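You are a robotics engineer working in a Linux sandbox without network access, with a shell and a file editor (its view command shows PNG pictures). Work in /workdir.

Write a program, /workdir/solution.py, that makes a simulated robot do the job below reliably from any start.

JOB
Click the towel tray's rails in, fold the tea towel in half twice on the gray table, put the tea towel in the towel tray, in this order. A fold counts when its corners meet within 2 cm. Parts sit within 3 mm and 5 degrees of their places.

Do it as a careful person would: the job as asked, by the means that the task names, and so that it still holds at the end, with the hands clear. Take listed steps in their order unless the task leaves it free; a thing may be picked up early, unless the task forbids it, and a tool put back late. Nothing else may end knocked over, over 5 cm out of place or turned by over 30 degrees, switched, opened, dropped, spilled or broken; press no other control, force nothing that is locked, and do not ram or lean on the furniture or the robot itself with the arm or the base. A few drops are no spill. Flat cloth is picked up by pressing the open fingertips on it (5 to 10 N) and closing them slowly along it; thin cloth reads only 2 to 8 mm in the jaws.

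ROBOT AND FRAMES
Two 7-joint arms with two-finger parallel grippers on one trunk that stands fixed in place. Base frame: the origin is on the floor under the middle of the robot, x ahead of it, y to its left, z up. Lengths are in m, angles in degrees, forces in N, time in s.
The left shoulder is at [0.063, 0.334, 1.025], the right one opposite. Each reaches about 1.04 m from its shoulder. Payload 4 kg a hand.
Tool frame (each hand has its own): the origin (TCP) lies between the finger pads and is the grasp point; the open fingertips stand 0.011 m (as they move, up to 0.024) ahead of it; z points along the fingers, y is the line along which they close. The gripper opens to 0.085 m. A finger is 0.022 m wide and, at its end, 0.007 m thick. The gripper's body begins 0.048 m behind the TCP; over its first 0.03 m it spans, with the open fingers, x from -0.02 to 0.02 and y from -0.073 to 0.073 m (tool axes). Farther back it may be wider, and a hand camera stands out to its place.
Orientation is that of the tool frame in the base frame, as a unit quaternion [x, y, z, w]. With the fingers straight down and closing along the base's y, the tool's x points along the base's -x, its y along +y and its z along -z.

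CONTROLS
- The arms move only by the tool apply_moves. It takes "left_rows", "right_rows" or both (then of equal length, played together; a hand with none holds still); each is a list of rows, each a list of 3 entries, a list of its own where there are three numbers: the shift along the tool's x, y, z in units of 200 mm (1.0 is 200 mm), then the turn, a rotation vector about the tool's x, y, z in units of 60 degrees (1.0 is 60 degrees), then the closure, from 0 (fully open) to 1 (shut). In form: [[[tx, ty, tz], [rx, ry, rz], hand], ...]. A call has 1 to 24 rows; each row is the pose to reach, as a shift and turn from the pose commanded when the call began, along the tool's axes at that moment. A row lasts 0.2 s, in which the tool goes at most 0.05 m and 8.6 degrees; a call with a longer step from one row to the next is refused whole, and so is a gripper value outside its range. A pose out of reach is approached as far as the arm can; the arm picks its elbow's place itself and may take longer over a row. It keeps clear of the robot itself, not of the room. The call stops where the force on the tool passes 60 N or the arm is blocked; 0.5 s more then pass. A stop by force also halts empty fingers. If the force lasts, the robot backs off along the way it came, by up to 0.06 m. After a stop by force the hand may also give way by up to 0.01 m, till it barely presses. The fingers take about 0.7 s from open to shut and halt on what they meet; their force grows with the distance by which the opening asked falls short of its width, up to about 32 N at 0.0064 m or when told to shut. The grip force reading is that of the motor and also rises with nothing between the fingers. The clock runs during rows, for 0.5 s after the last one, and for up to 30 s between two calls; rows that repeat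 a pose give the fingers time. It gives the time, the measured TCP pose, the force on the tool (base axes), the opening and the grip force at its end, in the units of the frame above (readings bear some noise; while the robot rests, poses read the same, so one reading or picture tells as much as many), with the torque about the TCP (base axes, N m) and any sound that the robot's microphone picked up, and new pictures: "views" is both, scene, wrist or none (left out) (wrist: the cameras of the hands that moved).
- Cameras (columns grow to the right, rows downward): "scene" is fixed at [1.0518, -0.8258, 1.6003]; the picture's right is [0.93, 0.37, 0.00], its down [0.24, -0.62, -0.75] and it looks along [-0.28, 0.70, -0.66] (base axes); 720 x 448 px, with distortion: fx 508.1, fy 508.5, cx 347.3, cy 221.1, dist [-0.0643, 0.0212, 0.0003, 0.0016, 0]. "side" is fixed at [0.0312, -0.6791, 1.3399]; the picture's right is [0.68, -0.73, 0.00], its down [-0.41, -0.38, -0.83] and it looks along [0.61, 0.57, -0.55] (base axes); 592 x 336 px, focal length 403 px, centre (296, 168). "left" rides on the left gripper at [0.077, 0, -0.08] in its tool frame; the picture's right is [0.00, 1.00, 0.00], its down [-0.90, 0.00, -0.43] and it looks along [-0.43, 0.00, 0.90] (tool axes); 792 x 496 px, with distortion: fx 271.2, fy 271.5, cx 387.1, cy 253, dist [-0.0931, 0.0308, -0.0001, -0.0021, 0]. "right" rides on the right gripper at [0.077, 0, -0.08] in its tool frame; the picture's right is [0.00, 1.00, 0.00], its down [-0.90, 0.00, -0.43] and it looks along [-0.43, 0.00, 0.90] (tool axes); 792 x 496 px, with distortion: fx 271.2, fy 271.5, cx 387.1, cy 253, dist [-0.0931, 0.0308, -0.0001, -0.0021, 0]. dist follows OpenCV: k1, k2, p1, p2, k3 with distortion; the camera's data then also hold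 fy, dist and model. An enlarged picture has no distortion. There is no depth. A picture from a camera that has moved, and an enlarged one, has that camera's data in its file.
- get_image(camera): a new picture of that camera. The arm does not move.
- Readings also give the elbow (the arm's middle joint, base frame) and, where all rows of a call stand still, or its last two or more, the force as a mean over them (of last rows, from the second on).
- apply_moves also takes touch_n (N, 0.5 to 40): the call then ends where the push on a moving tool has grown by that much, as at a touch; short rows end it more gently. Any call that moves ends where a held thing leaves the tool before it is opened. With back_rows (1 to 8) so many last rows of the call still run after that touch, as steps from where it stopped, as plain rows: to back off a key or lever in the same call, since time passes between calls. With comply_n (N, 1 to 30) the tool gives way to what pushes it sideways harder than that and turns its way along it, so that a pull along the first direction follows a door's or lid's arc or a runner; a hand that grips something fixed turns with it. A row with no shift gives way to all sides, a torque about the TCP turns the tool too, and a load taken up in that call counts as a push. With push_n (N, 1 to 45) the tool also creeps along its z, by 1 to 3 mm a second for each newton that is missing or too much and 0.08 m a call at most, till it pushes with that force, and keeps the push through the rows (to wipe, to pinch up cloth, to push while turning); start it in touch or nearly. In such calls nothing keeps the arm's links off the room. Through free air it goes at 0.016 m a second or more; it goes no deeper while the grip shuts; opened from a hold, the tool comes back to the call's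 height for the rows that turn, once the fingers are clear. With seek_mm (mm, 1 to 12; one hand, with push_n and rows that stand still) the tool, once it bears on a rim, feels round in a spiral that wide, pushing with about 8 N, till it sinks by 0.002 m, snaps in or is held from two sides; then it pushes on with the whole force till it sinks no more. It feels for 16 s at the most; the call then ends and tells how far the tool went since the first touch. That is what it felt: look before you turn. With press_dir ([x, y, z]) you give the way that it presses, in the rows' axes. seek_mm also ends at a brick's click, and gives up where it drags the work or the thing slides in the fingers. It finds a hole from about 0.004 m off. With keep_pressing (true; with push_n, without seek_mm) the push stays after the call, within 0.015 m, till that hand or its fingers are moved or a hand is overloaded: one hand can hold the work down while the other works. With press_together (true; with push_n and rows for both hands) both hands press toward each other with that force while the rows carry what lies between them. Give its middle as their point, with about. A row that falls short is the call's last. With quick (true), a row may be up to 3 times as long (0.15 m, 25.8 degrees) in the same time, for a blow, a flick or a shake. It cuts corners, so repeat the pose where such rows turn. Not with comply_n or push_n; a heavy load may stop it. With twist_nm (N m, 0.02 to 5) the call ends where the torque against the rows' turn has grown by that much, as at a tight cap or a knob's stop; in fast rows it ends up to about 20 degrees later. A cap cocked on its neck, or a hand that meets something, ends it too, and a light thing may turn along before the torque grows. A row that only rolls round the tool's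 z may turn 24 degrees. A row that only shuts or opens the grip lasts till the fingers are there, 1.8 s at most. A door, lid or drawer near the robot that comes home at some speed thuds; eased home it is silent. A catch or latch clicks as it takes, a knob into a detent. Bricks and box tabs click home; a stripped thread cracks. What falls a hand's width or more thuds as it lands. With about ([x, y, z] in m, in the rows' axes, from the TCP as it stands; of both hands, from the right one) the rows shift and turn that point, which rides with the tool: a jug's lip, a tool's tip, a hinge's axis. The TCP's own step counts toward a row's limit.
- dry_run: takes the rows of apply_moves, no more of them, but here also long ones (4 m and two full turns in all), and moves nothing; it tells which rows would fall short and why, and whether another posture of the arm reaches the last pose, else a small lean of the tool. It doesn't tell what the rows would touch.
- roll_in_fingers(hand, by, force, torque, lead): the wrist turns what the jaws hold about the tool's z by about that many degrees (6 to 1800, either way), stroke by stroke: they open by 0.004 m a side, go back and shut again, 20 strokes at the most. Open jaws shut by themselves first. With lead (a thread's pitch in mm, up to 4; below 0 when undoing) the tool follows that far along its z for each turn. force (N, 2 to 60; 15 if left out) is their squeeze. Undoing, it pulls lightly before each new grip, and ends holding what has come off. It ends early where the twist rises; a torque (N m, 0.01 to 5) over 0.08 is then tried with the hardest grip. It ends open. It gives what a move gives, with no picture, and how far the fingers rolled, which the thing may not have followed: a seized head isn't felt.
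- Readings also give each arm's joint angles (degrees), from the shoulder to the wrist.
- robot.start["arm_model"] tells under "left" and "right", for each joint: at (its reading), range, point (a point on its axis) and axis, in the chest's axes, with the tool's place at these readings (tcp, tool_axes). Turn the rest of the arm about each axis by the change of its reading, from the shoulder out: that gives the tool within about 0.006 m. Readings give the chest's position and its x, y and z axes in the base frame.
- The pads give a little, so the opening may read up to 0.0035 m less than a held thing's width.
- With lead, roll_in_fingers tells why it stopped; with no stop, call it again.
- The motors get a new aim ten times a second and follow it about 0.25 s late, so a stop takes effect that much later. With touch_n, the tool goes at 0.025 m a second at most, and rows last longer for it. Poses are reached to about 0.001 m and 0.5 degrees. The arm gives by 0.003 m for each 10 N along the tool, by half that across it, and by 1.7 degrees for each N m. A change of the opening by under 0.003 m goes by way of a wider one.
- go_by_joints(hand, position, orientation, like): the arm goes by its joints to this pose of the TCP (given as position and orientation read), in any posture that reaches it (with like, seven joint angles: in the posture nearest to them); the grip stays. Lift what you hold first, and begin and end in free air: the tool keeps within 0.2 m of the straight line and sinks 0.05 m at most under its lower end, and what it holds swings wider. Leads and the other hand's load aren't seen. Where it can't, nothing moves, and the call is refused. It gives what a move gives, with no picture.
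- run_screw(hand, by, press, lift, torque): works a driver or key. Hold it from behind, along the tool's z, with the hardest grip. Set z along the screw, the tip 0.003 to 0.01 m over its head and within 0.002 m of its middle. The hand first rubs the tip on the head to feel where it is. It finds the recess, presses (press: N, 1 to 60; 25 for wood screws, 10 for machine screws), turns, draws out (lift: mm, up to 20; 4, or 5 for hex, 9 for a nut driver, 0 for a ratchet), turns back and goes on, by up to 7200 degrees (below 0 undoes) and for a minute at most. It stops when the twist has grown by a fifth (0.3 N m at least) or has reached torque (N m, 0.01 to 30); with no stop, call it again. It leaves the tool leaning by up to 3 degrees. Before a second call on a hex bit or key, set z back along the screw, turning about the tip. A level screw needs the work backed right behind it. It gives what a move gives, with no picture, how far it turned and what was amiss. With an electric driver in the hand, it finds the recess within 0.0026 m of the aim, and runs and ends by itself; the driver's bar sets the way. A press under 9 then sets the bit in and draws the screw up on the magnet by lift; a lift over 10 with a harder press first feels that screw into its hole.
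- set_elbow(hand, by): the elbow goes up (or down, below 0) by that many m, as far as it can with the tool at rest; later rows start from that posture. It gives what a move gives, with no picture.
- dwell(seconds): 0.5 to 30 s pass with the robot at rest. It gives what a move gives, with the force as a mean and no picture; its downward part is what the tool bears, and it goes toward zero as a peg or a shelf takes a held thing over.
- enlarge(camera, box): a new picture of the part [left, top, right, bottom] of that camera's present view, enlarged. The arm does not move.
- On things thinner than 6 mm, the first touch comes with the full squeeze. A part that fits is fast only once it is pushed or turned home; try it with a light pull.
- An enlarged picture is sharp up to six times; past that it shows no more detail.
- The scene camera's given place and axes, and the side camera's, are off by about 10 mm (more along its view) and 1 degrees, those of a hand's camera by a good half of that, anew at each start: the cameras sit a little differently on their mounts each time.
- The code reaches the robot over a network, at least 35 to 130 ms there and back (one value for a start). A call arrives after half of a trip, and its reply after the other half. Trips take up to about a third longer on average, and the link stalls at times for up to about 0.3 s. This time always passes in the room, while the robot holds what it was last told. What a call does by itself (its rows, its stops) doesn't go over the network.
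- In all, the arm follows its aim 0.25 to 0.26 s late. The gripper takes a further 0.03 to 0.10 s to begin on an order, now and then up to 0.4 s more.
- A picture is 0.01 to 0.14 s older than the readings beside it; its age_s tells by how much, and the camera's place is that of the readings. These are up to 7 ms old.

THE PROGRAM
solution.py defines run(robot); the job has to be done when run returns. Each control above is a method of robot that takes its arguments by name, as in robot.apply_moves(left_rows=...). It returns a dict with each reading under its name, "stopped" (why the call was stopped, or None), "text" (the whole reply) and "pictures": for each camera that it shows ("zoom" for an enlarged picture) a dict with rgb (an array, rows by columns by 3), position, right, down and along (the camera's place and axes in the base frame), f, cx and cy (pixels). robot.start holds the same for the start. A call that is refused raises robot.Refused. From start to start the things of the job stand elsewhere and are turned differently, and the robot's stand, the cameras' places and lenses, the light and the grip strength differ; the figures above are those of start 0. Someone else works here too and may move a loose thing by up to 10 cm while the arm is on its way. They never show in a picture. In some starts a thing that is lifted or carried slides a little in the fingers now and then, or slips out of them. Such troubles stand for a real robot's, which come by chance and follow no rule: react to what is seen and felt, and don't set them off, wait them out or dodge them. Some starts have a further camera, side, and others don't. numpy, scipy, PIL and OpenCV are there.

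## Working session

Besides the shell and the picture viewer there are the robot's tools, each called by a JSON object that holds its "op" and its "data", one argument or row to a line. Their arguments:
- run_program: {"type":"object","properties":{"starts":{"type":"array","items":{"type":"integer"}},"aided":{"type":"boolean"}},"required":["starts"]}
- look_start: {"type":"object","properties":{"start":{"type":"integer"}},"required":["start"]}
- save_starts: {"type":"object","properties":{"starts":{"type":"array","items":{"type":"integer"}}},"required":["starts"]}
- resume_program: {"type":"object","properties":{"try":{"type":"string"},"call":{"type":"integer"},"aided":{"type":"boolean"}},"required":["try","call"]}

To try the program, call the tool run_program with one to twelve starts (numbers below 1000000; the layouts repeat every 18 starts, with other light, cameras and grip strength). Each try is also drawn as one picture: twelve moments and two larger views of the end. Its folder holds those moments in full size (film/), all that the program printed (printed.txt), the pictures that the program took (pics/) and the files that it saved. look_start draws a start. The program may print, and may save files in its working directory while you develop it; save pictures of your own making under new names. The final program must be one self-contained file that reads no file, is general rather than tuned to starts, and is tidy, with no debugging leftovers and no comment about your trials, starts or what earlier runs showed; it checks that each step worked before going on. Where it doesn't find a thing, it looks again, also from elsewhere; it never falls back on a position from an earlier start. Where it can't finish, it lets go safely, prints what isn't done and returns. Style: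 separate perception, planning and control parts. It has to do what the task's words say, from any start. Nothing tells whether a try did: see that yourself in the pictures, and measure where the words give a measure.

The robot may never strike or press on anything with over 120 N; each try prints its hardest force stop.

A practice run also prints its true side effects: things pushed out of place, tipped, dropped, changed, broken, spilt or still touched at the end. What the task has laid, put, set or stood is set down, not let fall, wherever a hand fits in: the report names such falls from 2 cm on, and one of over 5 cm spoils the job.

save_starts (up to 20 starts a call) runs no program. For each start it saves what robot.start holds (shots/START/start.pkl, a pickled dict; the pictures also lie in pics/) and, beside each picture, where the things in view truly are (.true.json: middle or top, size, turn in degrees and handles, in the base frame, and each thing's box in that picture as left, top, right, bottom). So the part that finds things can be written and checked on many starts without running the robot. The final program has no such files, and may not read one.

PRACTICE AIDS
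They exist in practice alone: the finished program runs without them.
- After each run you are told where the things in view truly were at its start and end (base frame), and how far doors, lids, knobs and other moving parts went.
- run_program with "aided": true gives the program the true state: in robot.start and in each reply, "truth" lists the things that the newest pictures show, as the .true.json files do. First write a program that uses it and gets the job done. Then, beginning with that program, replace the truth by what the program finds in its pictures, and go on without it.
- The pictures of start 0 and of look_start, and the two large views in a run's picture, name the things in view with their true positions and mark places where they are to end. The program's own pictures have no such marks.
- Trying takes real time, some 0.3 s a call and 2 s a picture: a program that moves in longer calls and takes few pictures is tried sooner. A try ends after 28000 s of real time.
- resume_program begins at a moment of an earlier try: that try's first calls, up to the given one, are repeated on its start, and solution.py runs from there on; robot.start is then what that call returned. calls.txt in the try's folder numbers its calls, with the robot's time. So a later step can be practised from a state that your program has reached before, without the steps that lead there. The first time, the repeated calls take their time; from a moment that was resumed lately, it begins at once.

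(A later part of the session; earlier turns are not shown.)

```bash
cd /workdir && ls && ls src dev runs && wc -l src/*.py && cat mk && cat src/00_head.py src/10_geom.py src/20_view.py
```

```text
dev
log.txt
mk
mont.py
pics
runs
shots
solution.py
src
start0
v
dev:
base0.py
cam0.py
harness.py
lib.py
mo.py
t_rails.py

runs:
002_start0
003_start0
004_start6
005_start6
006_start6
007_start6
008_start0
008_start10
008_start12
008_start3
008_start4
008_start5
009_start21
009_start22
009_start28
009_start30
010_start0
010_start3
010_start4
010_start6

src:
00_head.py
10_geom.py
20_view.py
22_parts.py
40_plan.py
60_ctl.py
70_bench.py
72_rails.py
   15 src/00_head.py
   66 src/10_geom.py
  116 src/20_view.py
  209 src/22_parts.py
  186 src/40_plan.py
  112 src/60_ctl.py
   99 src/70_bench.py
  195 src/72_rails.py
  998 total
#!/bin/bash
# mk < test code : sources + logging harness + test code
cd /workdir; cat src/*.py dev/harness.py - > solution.py; python -c "import solution"
"""Assemble the towel tray, fold the tea towel twice and lay it in the tray.

The file has four parts: perception (pictures to poses), planning (poses to grasps and paths),
control (paths to robot calls) and the job itself, which checks each step before the next.
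Lengths are in metres, angles in degrees and forces in newtons, in the robot's base frame.
"""
import itertools
from dataclasses import dataclass, replace

import cv2
import numpy as np
from scipy import ndimage
from scipy.optimize import least_squares
from scipy.spatial.transform import Rotation

# Dimensions of the things.
TABLE_Z = 0.74
RAIL_THICKNESS, RAIL_HEIGHT = 0.012, 0.034
SHORT, LONG = 0.20, 0.28
TRAY_HALF = np.array([0.16, 0.135])
TRAY_FLOOR, TRAY_RIM = 0.009, 0.015
SLOT_INSET, SLOT_WALL = 0.009, 0.0036

UP = np.array([0.0, 0.0, 1.0])


def heading(angle):
    """The level unit vector that points at this angle."""
    return np.array([np.cos(np.radians(angle)), np.sin(np.radians(angle))])


def angle_of(vector):
    return np.degrees(np.arctan2(vector[1], vector[0]))


def wrap(angle, period=360.0):
    return (angle + period / 2) % period - period / 2


def norm(vector):
    return np.linalg.norm(vector, axis=-1)


def unit(vector):
    return vector / np.maximum(norm(vector), 1e-12)[..., None]


def above(xy, height):
    """The point at this height over a place on the table."""
    return np.array([xy[0], xy[1], TABLE_Z + height])


@dataclass(frozen=True)
class Box:
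    """An upright box: its middle and heading, half sizes, and heights over the table."""
    xy: np.ndarray
    yaw: float
    half: np.ndarray
    foot: float
    top: float

    @property
    def axes(self):
        return np.array([heading(self.yaw), heading(self.yaw + 90)])

    @property
    def length(self):
        return 2 * self.half[0]

    def at(self, along, across=0.0):
        return self.xy + np.array([along, across]) @ self.axes

    def distance(self, points):
        """Signed level distance from points to the footprint."""
        excess = np.abs((np.asarray(points)[..., :2] - self.xy) @ self.axes.T) - self.half
        return norm(np.maximum(excess, 0)) + np.minimum(excess.max(axis=-1), 0)

    def shifted(self, step):
        return replace(self, xy=self.xy + step[:2], yaw=self.yaw + step[2])


# ---------------------------------------------------------------------------------------------
# Perception
# ---------------------------------------------------------------------------------------------

class View:
    """A picture with its camera, and the colour classes of its pixels."""

    def __init__(self, picture, finger_gap=None, mount_error=np.zeros(6)):
        self.given_origin = np.array(picture["position"], float)
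        self.given_axes = np.array([picture["right"], picture["down"], picture["along"]], float)
        self.matrix = np.array([[picture["f"], 0, picture["cx"]],
                                [0, picture.get("fy", picture["f"]), picture["cy"]], [0, 0, 1]], float)
        self.distortion = np.array(picture.get("dist", np.zeros(5)), float)
        self.correct(mount_error)
        self.colour = self._balanced(np.asarray(picture["rgb"], np.float32))
        smooth = cv2.GaussianBlur(self.colour, (0, 0), 0.8)
        self.hue, self.saturation, self.value = cv2.split(cv2.cvtColor(smooth, cv2.COLOR_RGB2HSV))
        self.clear = np.ones(self.hue.shape, bool) if finger_gap is None else ~self._fingers(finger_gap)

    def correct(self, mount_error):
        """Apply the camera's shift and turn on its mount, both in the camera's own axes."""
        self.origin = self.given_origin + mount_error[:3] @ self.given_axes
        self.axes = Rotation.from_rotvec(mount_error[3:], degrees=True).as_matrix().T @ self.given_axes

    def _balanced(self, rgb):
        """Scale the colours so that the gray table reads (1, 1, 1)."""
        x, y = np.meshgrid(np.linspace(0.52, 0.92, 40), np.linspace(-0.5, 0.45, 95))
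        pixels, seen = self.project(np.stack([x, y, np.full_like(x, TABLE_Z)], -1), rgb.shape)
        samples = rgb[pixels[seen][:, 1].astype(int), pixels[seen][:, 0].astype(int)]
        samples = samples[(samples.min(axis=1) > 0.72 * samples.max(axis=1)) & (samples.max(axis=1) > 85)]
        if len(samples) < 30:
            samples = rgb.reshape(-1, 3)
        level = samples.mean(axis=1, keepdims=True) + 1
        return rgb / (np.median(samples / level, axis=0) * np.median(level)).astype(np.float32)

    def _fingers(self, gap):
        """The pixels that the hand's own fingers may cover."""
        v, u = np.indices(self.hue.shape)
        x = np.abs(u - self.matrix[0, 2]) / self.matrix[0, 0]
        y = (v - self.matrix[1, 2]) / self.matrix[1, 1]
        return y > np.where(x < 5 * gap - 0.14, 0.55, 0.09 + 0.58 * np.maximum(x - 5 * gap - 0.13, 0))

    @property
    def dark_wood(self):
        return (wrap(self.hue) > -10) & (wrap(self.hue) < 28.5) & (self.saturation > 0.12)

    @property
    def light_wood(self):
        return (self.hue >= 28.5) & (self.hue < 62) & (self.saturation > 0.2)

    @property
    def greenness(self):
        """About 1 on the towel's green, and 0 on gray, white and wood."""
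        red, green, blue = cv2.split(cv2.GaussianBlur(self.colour, (0, 0), 0.7))
        return np.clip((green - red) / (green + 0.1) / 0.3, 0, 1) * (green > blue - 0.02)

    def project(self, points, shape=None):
        """Pixels of these points, and which of them lie within the picture."""
        rows, columns = (shape or self.colour.shape)[:2]
        local = (points - self.origin) @ self.axes.T
        depth = np.maximum(local[..., 2], 1e-3)
        x, y = local[..., 0] / depth, local[..., 1] / depth
        r2 = x * x + y * y
        k1, k2, p1, p2, k3 = self.distortion
        gain = 1 + r2 * (k1 + r2 * (k2 + r2 * k3))
        u = self.matrix[0, 0] * (x * gain + 2 * p1 * x * y + p2 * (r2 + 2 * x * x)) + self.matrix[0, 2]
        v = self.matrix[1, 1] * (y * gain + 2 * p2 * x * y + p1 * (r2 + 2 * y * y)) + self.matrix[1, 2]
        seen = (local[..., 2] > 0.01) & (u >= 1) & (u <= columns - 2) & (v >= 1) & (v <= rows - 2)
        return np.clip(np.stack([u, v], -1), -1e4, 1e4).astype(np.float32), seen

    def sight_lines(self, pixels):
        """Directions through these pixels, in the camera's axes."""
        flat = cv2.undistortPointsIter(np.asarray(pixels, float).reshape(-1, 1, 2), self.matrix,
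                                       self.distortion, None, None, (3, 40, 1e-6)).reshape(-1, 2)
        return np.column_stack([flat, np.ones(len(flat))])

    def meet(self, lines, height):
        """Where sight lines cross the level at this height over the table."""
        rays = lines @ self.axes
        reach = (TABLE_Z + height - self.origin[2]) / np.minimum(rays[:, 2], -1e-3)
        return self.origin[:2] + rays[:, :2] * reach[:, None]

    def sample(self, image, points):
        """The image's values at these points, and where they can be trusted."""
        pixels, seen = self.project(points)
        seen &= cv2.remap(self.clear.astype(np.uint8), pixels, None, cv2.INTER_NEAREST) > 0
        return cv2.remap(image.astype(np.float32), pixels, None, cv2.INTER_LINEAR), seen

    def outline(self, mask):
        """Sight lines along the border between a wooden thing and the bare table, finer than a pixel."""
        contours, _ = cv2.findContours(mask.astype(np.uint8), cv2.RETR_LIST, cv2.CHAIN_APPROX_NONE)
        contours = [contour[:, 0] for contour in contours if len(contour) > 60]
        if not contours:
            return np.zeros((0, 3))
        pixels = np.concatenate(contours)[:30000]
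        rise_v, rise_u = np.gradient(cv2.GaussianBlur(mask.astype(np.float32), (0, 0), 1.5))
        outward = -unit(np.column_stack([rise[pixels[:, 1], pixels[:, 0]] for rise in (rise_u, rise_v)]))
        steps = np.arange(-3.5, 4.6, 0.25)
        probes = (pixels[:, None] + outward[:, None] * steps[:, None]).astype(np.float32)
        warmth = cv2.remap(cv2.GaussianBlur(self.colour[..., 0] - self.colour[..., 2], (0, 0), 0.6),
                           probes, None, cv2.INTER_LINEAR)
        clear = cv2.remap(self.clear.astype(np.uint8), probes, None, cv2.INTER_NEAREST).all(axis=1)
        inside, outside = warmth[:, :4].mean(axis=1), warmth[:, -4:].mean(axis=1)
        good = clear & (np.abs(outside) < 0.06) & (inside - outside > 0.08)
        if not good.any():
            return np.zeros((0, 3))
        share = (warmth[good] - outside[good, None]) / (inside - outside)[good, None]
        offset = steps[0] - 0.125 + 0.25 * np.clip((share - 0.2) / 0.4, 0, 1).sum(axis=1)
        return self.sight_lines(pixels[good] + outward[good] * offset[:, None])

    def misses(self, lines, boxes):
        """By how much each sight line passes by the nearest of these boxes (below zero: through it)."""
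        return np.min([box.distance(self.meet(lines, height)) for box in boxes
                       for height in np.linspace(box.foot, box.top, 2 + int((box.top - box.foot) / 0.004))], axis=0)
```

```bash
cd /workdir && cat src/22_parts.py src/40_plan.py
```

```text
class Grid:
    """A map of the table: rows run along x and columns along y."""

    def __init__(self, cell):
        self.cell = cell
        self.corner = np.array([0.40, -0.70])
        self.xy = self.corner + cell * np.moveaxis(np.indices((round(0.60 / cell), round(1.40 / cell))), 0, -1)

    def level(self, height):
        return np.dstack([self.xy, np.full(self.xy.shape[:2], TABLE_Z + height)])

    def index(self, points):
        cells = np.round((np.asarray(points)[..., :2] - self.corner) / self.cell).astype(int)
        return tuple(np.moveaxis(np.clip(cells, 0, np.array(self.xy.shape[:2]) - 1), -1, 0))

    def carve(self, views, masks, heights):
        """The cells that some view shows, and none denies, to be filled at all these heights."""
        filled = np.ones(self.xy.shape[:2], bool)
        for height in heights:
            points, known = self.level(height), False
            for view, mask in zip(views, masks):
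                share, seen = view.sample(mask, points)
                filled &= (share > 0.3) | ~seen
                known = known | seen
            filled &= known
        return filled


MAP = Grid(0.002)


def largest_patch(mask):
    labels, count = ndimage.label(mask)
    return labels == 1 + np.argmax(np.bincount(labels.ravel())[1:]) if count else mask


@dataclass(frozen=True)
class Table:
    """The part of the table to work on, from its front and left edges."""
    front: float
    left: float

    @property
    def back(self):
        return self.front + 0.44

    @property
    def right(self):
        return self.left - 1.085

    @property
    def wall(self):
        return self.left + 0.03


def find_table(views, things):
    """The first straight edges, seen alike in all views, that lie outside the given things."""
    def first_edge(axis, span, start, direction):
        places = MAP.xy[:, 0, 0] if axis == 0 else MAP.xy[0, :, 1]
        lengthwise = MAP.xy[..., 1 - axis]
        profiles = []
        for view in views:
            colour, seen = view.sample(view.colour, MAP.level(0.0))
            seen &= view.sample(view.saturation, MAP.level(0.0))[0] < 0.16
            seen = ndimage.binary_erosion(seen, iterations=4) & (lengthwise > span[0]) & (lengthwise < span[1])
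            shade = ndimage.gaussian_filter1d(np.log(colour.mean(axis=2) + 0.05), 5, axis=1 - axis)
            step = np.minimum(np.abs(ndimage.gaussian_filter1d(shade, 0.8, axis=axis, order=1)), 0.03)
            count = seen.sum(axis=1 - axis)
            profiles.append(np.ma.array((step * seen).sum(axis=1 - axis) / np.maximum(count, 1), mask=count < 30))
        strength = np.ma.mean(np.ma.stack(profiles), axis=0).filled(0) * ((places - start) * direction > 0)
        peaks = places[(strength == ndimage.maximum_filter1d(strength, 7)) & (strength >= 0.5 * strength.max())]
        return peaks[0] if direction > 0 else peaks[-1]

    middles = np.array([thing.xy for thing in things])
    front = first_edge(0, (middles[:, 1].min(), middles[:, 1].max()), middles[:, 0].min() - 0.02, -1)
    left = first_edge(1, (front + 0.03, front + 0.42), middles[:, 1].max(), 1)
    return Table(front, left)


def tray_at(xy, yaw):
    return Box(np.array(xy, float), wrap(yaw, 180), TRAY_HALF, 0.0, TRAY_FLOOR)


def tray_solid(tray):
    """The tray's board, and the two blocks that its slots' rims span."""
    outer = TRAY_HALF - SLOT_INSET + RAIL_THICKNESS / 2 + SLOT_WALL
    rims = ([outer[0], SHORT / 2 + SLOT_WALL], [LONG / 2 + SLOT_WALL, outer[1]])
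    return [tray] + [replace(tray, half=np.array(half), foot=TRAY_FLOOR, top=TRAY_RIM) for half in rims]


def rail_at(xy, yaw, length, foot=0.0, standing=True):
    width, height = (RAIL_THICKNESS, RAIL_HEIGHT) if standing else (RAIL_HEIGHT, RAIL_THICKNESS)
    return Box(np.array(xy, float), yaw, np.array([length, width]) / 2, foot, foot + height)


def stands(rail):
    return rail.half[1] < RAIL_THICKNESS


def seats(tray):
    """Where the four rails belong, in the order of the tray's leaflet: short ones first."""
    end, side = TRAY_HALF - SLOT_INSET
    return [rail_at(tray.at(-end), tray.yaw + 90, SHORT, TRAY_FLOOR),
            rail_at(tray.at(end), tray.yaw + 90, SHORT, TRAY_FLOOR),
            rail_at(tray.at(0, -side), tray.yaw, LONG, TRAY_FLOOR),
            rail_at(tray.at(0, side), tray.yaw, LONG, TRAY_FLOOR)]


def find_tray(view):
    """The tray's rough place, or None if too little of it shows."""
    wood = MAP.carve([view], [view.light_wood], [TRAY_FLOOR])
    patch = largest_patch(ndimage.binary_opening(wood, iterations=3))
    if patch.sum() * MAP.cell ** 2 < 0.03:
        return None
    middle, sides, yaw = cv2.minAreaRect((MAP.xy[patch] * 1000).astype(np.float32))
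    return tray_at(np.array(middle) / 1000, yaw if sides[0] > sides[1] else yaw + 90)


def fit_outline(views, lines, thing, solid, reach):
    """Shift and turn a thing till its solid fits the outlines. Also tells what share of them it then meets."""
    lines = [found[np.abs(view.misses(found, solid(thing))) < reach] for view, found in zip(views, lines)]
    if sum(map(len, lines)) < 40:
        return thing, 0.0

    def misses(step):
        boxes = solid(thing.shifted(step[:3] * [1e-3, 1e-3, 1]))
        return np.concatenate([view.misses(found, boxes) * 1e3 - step[3] for view, found in zip(views, lines)])

    step = np.zeros(4)
    for loss, scale in (("soft_l1", 3.0), ("cauchy", 1.0)):
        step = least_squares(lambda s: np.append(misses(s), s * [0.05, 0.05, 0.05, 3]), step,
                             loss=loss, f_scale=scale, max_nfev=40).x
    return thing.shifted(step[:3] * [1e-3, 1e-3, 1]), np.mean(np.abs(misses(step)) < 1.5)


def find_mount_error(views, tray, tray_known):
    """How a hand's camera sits on its mount, from several views of the tray; with the tray and the misfit."""
    lines = [view.outline(view.light_wood)[::4] for view in views]
    lines = [found[np.abs(view.misses(found, tray_solid(tray))) < 0.03] for view, found in zip(views, lines)]
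    units = np.array([1e-3, 1e-3, 1e-3, 1, 1, 1, 1e-3, 1e-3, 1])
    trust = np.array([0.06] * 3 + [0.6] * 3 + [5.0 if tray_known else 0.001] * 3 + [2.0])

    def misses(step):
        boxes = tray_solid(tray.shifted((step[:9] * units)[6:]))
        for view in views:
            view.correct((step[:9] * units)[:6])
        return np.concatenate([view.misses(found, boxes) * 1e3 - step[9] for view, found in zip(views, lines)])

    if min(map(len, lines)) < 20:
        return np.zeros(6), tray, np.inf
    step = np.zeros(10)
    for loss, scale in (("soft_l1", 1.0), ("cauchy", 0.5)):
        step = least_squares(lambda s: np.append(misses(s), s * trust), step, loss=loss, f_scale=scale, max_nfev=60).x
    misfit = np.percentile(np.abs(misses(step)), 85) * 1e-3
    return (step[:9] * units)[:6], tray.shifted((step[:9] * units)[6:]), misfit


def straight_strips(points, width):
    """Pick straight strips out of map points, longest first, as (middle, heading, length)."""
    strips = []
    while len(points) * MAP.cell ** 2 > 0.05 * width:
        bins = np.arange(-1.5, 1.5, MAP.cell)
        votes = np.array([ndimage.uniform_filter1d(np.histogram(points @ heading(yaw + 90), bins)[0].astype(float),
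                                                   round(width / MAP.cell)) for yaw in np.arange(0.5, 180)])
        turn, place = np.unravel_index(np.argmax(votes), votes.shape)
        yaw, offset = turn + 0.5, bins[place]
        across, along = points @ heading(yaw + 90) - offset, points @ heading(yaw)
        inside = np.sort(along[np.abs(across) < width / 3])
        run = max(np.split(inside, np.flatnonzero(np.diff(inside) > 0.012) + 1), key=len)
        if len(run) < 10:
            break
        own = (np.abs(across) < width / 2 + 0.005) & (along > run[0] - 0.004) & (along < run[-1] + 0.004)
        if run[-1] - run[0] > 0.12 and own.sum() * MAP.cell ** 2 > 0.6 * width * (run[-1] - run[0]):
            strips.append(((run[0] + run[-1]) / 2 * heading(yaw) + (offset + across[own].mean()) * heading(yaw + 90),
                           wrap(yaw, 180), run[-1] - run[0]))
        points = points[~own]
    return strips


def overlap(rail, other):
    return np.mean(other.distance([rail.at(along) for along in np.linspace(-1, 1, 11) * rail.half[0]]) < 0.006)


def find_rails(views, far_limit):
    """All rails in these views, whether they stand on edge or lie flat."""
    masks = [ndimage.binary_dilation(view.dark_wood) for view in views]
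    lines = [view.outline(view.dark_wood)[::2] for view in views]
    low = MAP.carve(views, masks, [0.010]) & (MAP.xy[..., 0] < far_limit)
    tall = low & MAP.carve(views, masks, [0.032])
    broad = ndimage.binary_opening(low, cv2.getStructuringElement(cv2.MORPH_ELLIPSE, (13, 13)))
    fits = []
    for standing, cells, width in ((False, broad, RAIL_HEIGHT), (True, tall, RAIL_THICKNESS)):
        for xy, yaw, length in straight_strips(MAP.xy[cells], width):
            rail = rail_at(xy, yaw, LONG if length > (SHORT + LONG) / 2 else SHORT, standing=standing)
            fits.append(fit_outline(views, lines, rail, lambda box: [box], 0.009))
    rails = []
    for rail, _ in sorted(fits, key=lambda fit: -fit[1]):
        if all(overlap(rail, other) < 0.5 for other in rails):
            rails.append(rail)
    return rails


def shows_rail(view, rail):
    """Whether the view has dark wood all along the top of this rail."""
    line = np.array([[above(rail.at(along), rail.top - 0.003) for along in np.linspace(-0.93, 0.93, 60) * rail.half[0]]])
    dark, seen = view.sample(view.dark_wood, line)
    return seen.sum() > 10 and dark[seen].mean() > 0.85


# ---------------------------------------------------------------------------------------------
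# Planning
# ---------------------------------------------------------------------------------------------

HANDS = ("left", "right")
SHOULDER = {"left": np.array([0.06, 0.332, 1.025]), "right": np.array([0.06, -0.332, 1.025])}
WRIST_REACH = (0.27, 0.722)
WRIST_TO_TCP = 0.31
TIP = 0.024
FINGER_HALF_WIDTH = 0.011
FULL_OPENING = 0.085
CAMERA_IN_TOOL = np.array([0.077, 0.0, -0.08])


@dataclass(frozen=True)
class Pose:
    position: np.ndarray
    axes: np.ndarray

    def moved(self, shift):
        return Pose(self.position + shift, self.axes)

    def raised(self, height):
        return self.moved(height * UP)

    def point(self, local):
        return self.position + np.asarray(local) @ self.axes.T

    def turn_to(self, other):
        """The rotation vector, in this pose's axes, that leads to the other pose."""
        return Rotation.from_matrix(self.axes.T @ other.axes).as_rotvec(degrees=True)

    def toward(self, other, share):
        return Pose(self.position + share * (other.position - self.position),
                    self.axes @ turning(share * self.turn_to(other)))


def turning(rotation_vector):
    return Rotation.from_rotvec(rotation_vector, degrees=True).as_matrix()


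def hand_axes(yaw, lean=0.0, toward=None):
    """Fingers down with the camera on the side `yaw`, then leaned so that they point to the side `toward`."""
    toward = yaw if toward is None else toward
    return turning(lean * np.append(heading(toward - 90), 0)) @ turning(yaw * UP) @ np.diag([1.0, -1.0, -1.0])


def within_reach(hand, pose, spare=0.0):
    stretch = norm(pose.point([0, 0, -WRIST_TO_TCP]) - SHOULDER[hand])
    return WRIST_REACH[0] <= stretch <= WRIST_REACH[1] - spare


def camera_over(xy, height, axes):
    """The pose that holds the hand's camera at this height over a place."""
    return Pose(above(xy, height) - axes @ CAMERA_IN_TOOL, axes)


def hand_hull(pose, opening):
    """Points on the outside of the knuckles, the camera and the wrist."""
    knuckle = 0.062 + 0.13 * opening
    return pose.point([[x, side * y, z] for side in (-1, 1) for x, y, z in (
        (0.02, knuckle, -0.048), (-0.02, knuckle, -0.048), (0.1, 0.03, -0.075), (0.06, 0.03, -0.06),
        (-0.06, 0.03, -0.11), (0.08, 0.05, -0.16), (-0.05, 0.05, -0.16), (0.05, 0.06, -0.33), (-0.05, 0.06, -0.33))])


def usable(hand, pose, table, opening=0.0, spare=0.0):
    """Whether the arm reaches this pose without winding up its wrist or meeting the wall."""
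    twist = wrap(angle_of(pose.axes[:, 1]) + 90 - angle_of(pose.position - SHOULDER[hand]))
    return within_reach(hand, pose, spare) and abs(twist) < 135 and hand_hull(pose, opening)[:, 1].max() < table.wall


def viewing_pose(hand, xy, height, table=None, yaw=0.0):
    """A pose whose camera looks down on a place, from as nearly above it as the arm and the wall allow."""
    outward = angle_of(xy - SHOULDER[hand][:2])
    for shortfall in np.arange(0, 0.4, 0.01):
        axes = turning(min(200 * shortfall, 15) * np.append(heading(outward - 90), 0)) @ hand_axes(yaw, 18)
        pose = camera_over(xy - shortfall * heading(outward), height, axes)
        if table is not None:
            pose = pose.moved([0, min(0, table.wall - 0.02 - hand_hull(pose, FULL_OPENING)[:, 1].max()), 0])
        if within_reach(hand, pose, 0.01):
            break
    return pose


def parking_pose(hand):
    return Pose(np.array([0.52, 0.33 if hand == "left" else -0.45, 1.05]), hand_axes(0, 25))


@dataclass(frozen=True)
class RailGrip:
    """How a hand holds a rail: where along it, leaning along it, and rolled away from the wall at the pick."""
    hand: str
    yaw: float
    shift: float
    lean: float
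    roll: float
    opening: float

    def pose(self, rail):
        height = 0.038 if stands(rail) else 0.0255 + 0.004 * abs(np.sin(np.radians(self.lean)))
        return Pose(above(rail.at(self.shift), rail.foot + height), hand_axes(rail.yaw, self.lean))

    def pick_pose(self, rail):
        pose = self.pose(replace(rail, yaw=self.yaw))
        foot, turn = above(rail.xy, rail.foot), turning(self.roll * np.append(heading(self.yaw), 0))
        return Pose(foot + turn @ (pose.position - foot), turn @ pose.axes)

    def poses_at(self, place, table):
        """The usable poses that put the rail at this place, either way round, least twisted first."""
        yaws = sorted((wrap(place.yaw), wrap(place.yaw + 180)), key=lambda yaw: abs(yaw - wrap(self.yaw)))
        poses = [self.pose(replace(place, yaw=yaw)) for yaw in yaws]
        return [pose for pose in poses if usable(self.hand, pose, table, self.opening)
                and within_reach(self.hand, pose.raised(0.05))]


def rail_grips(hand, rail, neighbours, table, shifts=(0, -0.02, 0.02, -0.04, 0.04, -0.07, 0.07)):
    """The ways for this hand to take a rail, plainest first."""
    grips = []
    for flip, shift, lean, roll, play in itertools.product(
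            (0, 180), shifts, (0, 10, -10, 20, 30, 40), (0, 20, -20), (0.011, 0.007, 0.004)):
        if roll and (play < 0.01 or not stands(rail)):
            continue
        grip = RailGrip(hand, wrap(rail.yaw + flip), shift, lean, roll, 2 * (rail.half[1] + (0.014 if roll else play)))
        pose = grip.pick_pose(rail)
        fingers = pose.point([[x, side * (grip.opening / 2 + y), z] for x in (-0.012, 0.012) for side in (-1, 1)
                              for y in (0, 0.008) for z in (0, TIP)])
        room = min([other.distance(fingers).min() for other in neighbours] + [0.006])
        if room > 0 and usable(hand, pose, table, grip.opening) and within_reach(hand, pose.raised(0.05)):
            cost = abs(lean) / 10 + 60 * abs(shift) + abs(roll) / 4 + abs(grip.yaw) / 150 - 150 * play - 600 * room
            grips.append((cost, grip))
    return [grip for _, grip in sorted(grips, key=lambda entry: entry[0])]


def resting_places(length, occupied, table, near):
    """Free places where a rail can stand within the right hand's plain reach, roomiest first."""
    room = ndimage.distance_transform_edt(~occupied) * MAP.cell
    places = []
    for x, y, yaw in itertools.product(np.arange(0.05, 0.26, 0.015), np.arange(-0.26, 0.13, 0.02), range(-90, 90, 15)):
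        place = rail_at([table.front + x, y], yaw, length)
        line = np.array([place.at(along) for along in np.linspace(-0.5, 0.5, 9) * length])
        clearance = min(room[MAP.index(line)].min(), room[MAP.index(place.xy)] - 0.015,
                        line[:, 0].min() - table.front + 0.005, 0.06)
        if clearance > 0.015 and within_reach("right", Pose(above(place.xy, 0.09), hand_axes(0)), 0.005):
            places.append((0.03 * norm(place.xy - near) - clearance, place))
    return [place for _, place in sorted(places, key=lambda entry: entry[0])]


def carrying_lift(start, goal, length, heights):
    """How far a rail must be lifted to pass over all that stands between two poses."""
    passed = np.zeros(heights.shape, bool)
    for share in np.linspace(0, 1, 40):
        pose = start.toward(goal, share)
        along = heading(angle_of(pose.axes[:, 1]) + 90)
        passed[MAP.index(pose.position[:2] + np.outer(np.linspace(-0.7, 0.7, 30) * length, along))] = True
    return heights[ndimage.maximum_filter(passed, 15)].max() + 0.02


def drawn_in(hand, pose):
    """The pose, shifted toward the shoulder as far as is needed to reach it."""
    arm = pose.point([0, 0, -WRIST_TO_TCP]) - SHOULDER[hand]
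    return pose.moved(-np.append(unit(arm[:2]), 0) * 1.05 * max(0, norm(arm) - WRIST_REACH[1]))


def swing(hand, start, goal):
    """Poses from start to goal that turn the wrist through its middle range and stay within reach."""
    yaws = [wrap(angle_of(pose.axes[:, 1]) + 90) for pose in (start, goal)]
    level = [Pose(pose.position, pose.axes @ turning(yaw * UP)) for pose, yaw in zip((start, goal), yaws)]
    poses = []
    for share in (0.25, 0.5, 0.75):
        pose = level[0].toward(level[1], share)
        poses.append(drawn_in(hand, Pose(pose.position, pose.axes @ turning(-np.interp(share, [0, 1], yaws) * UP))))
    return [start, *poses, goal]


def other_hand(hand):
    return HANDS[1 - HANDS.index(hand)]


def shift_into_reach(seat):
    """How the tray must slide for the right hand to come straight down on this seat."""
    for pull in np.arange(0, 0.25, 0.01):
        if within_reach("right", Pose(above(seat.xy - [pull, 0], 0.1), hand_axes(0)), 0.006 if pull else 0.001):
            break
    return np.array([-pull, 0.0])
```

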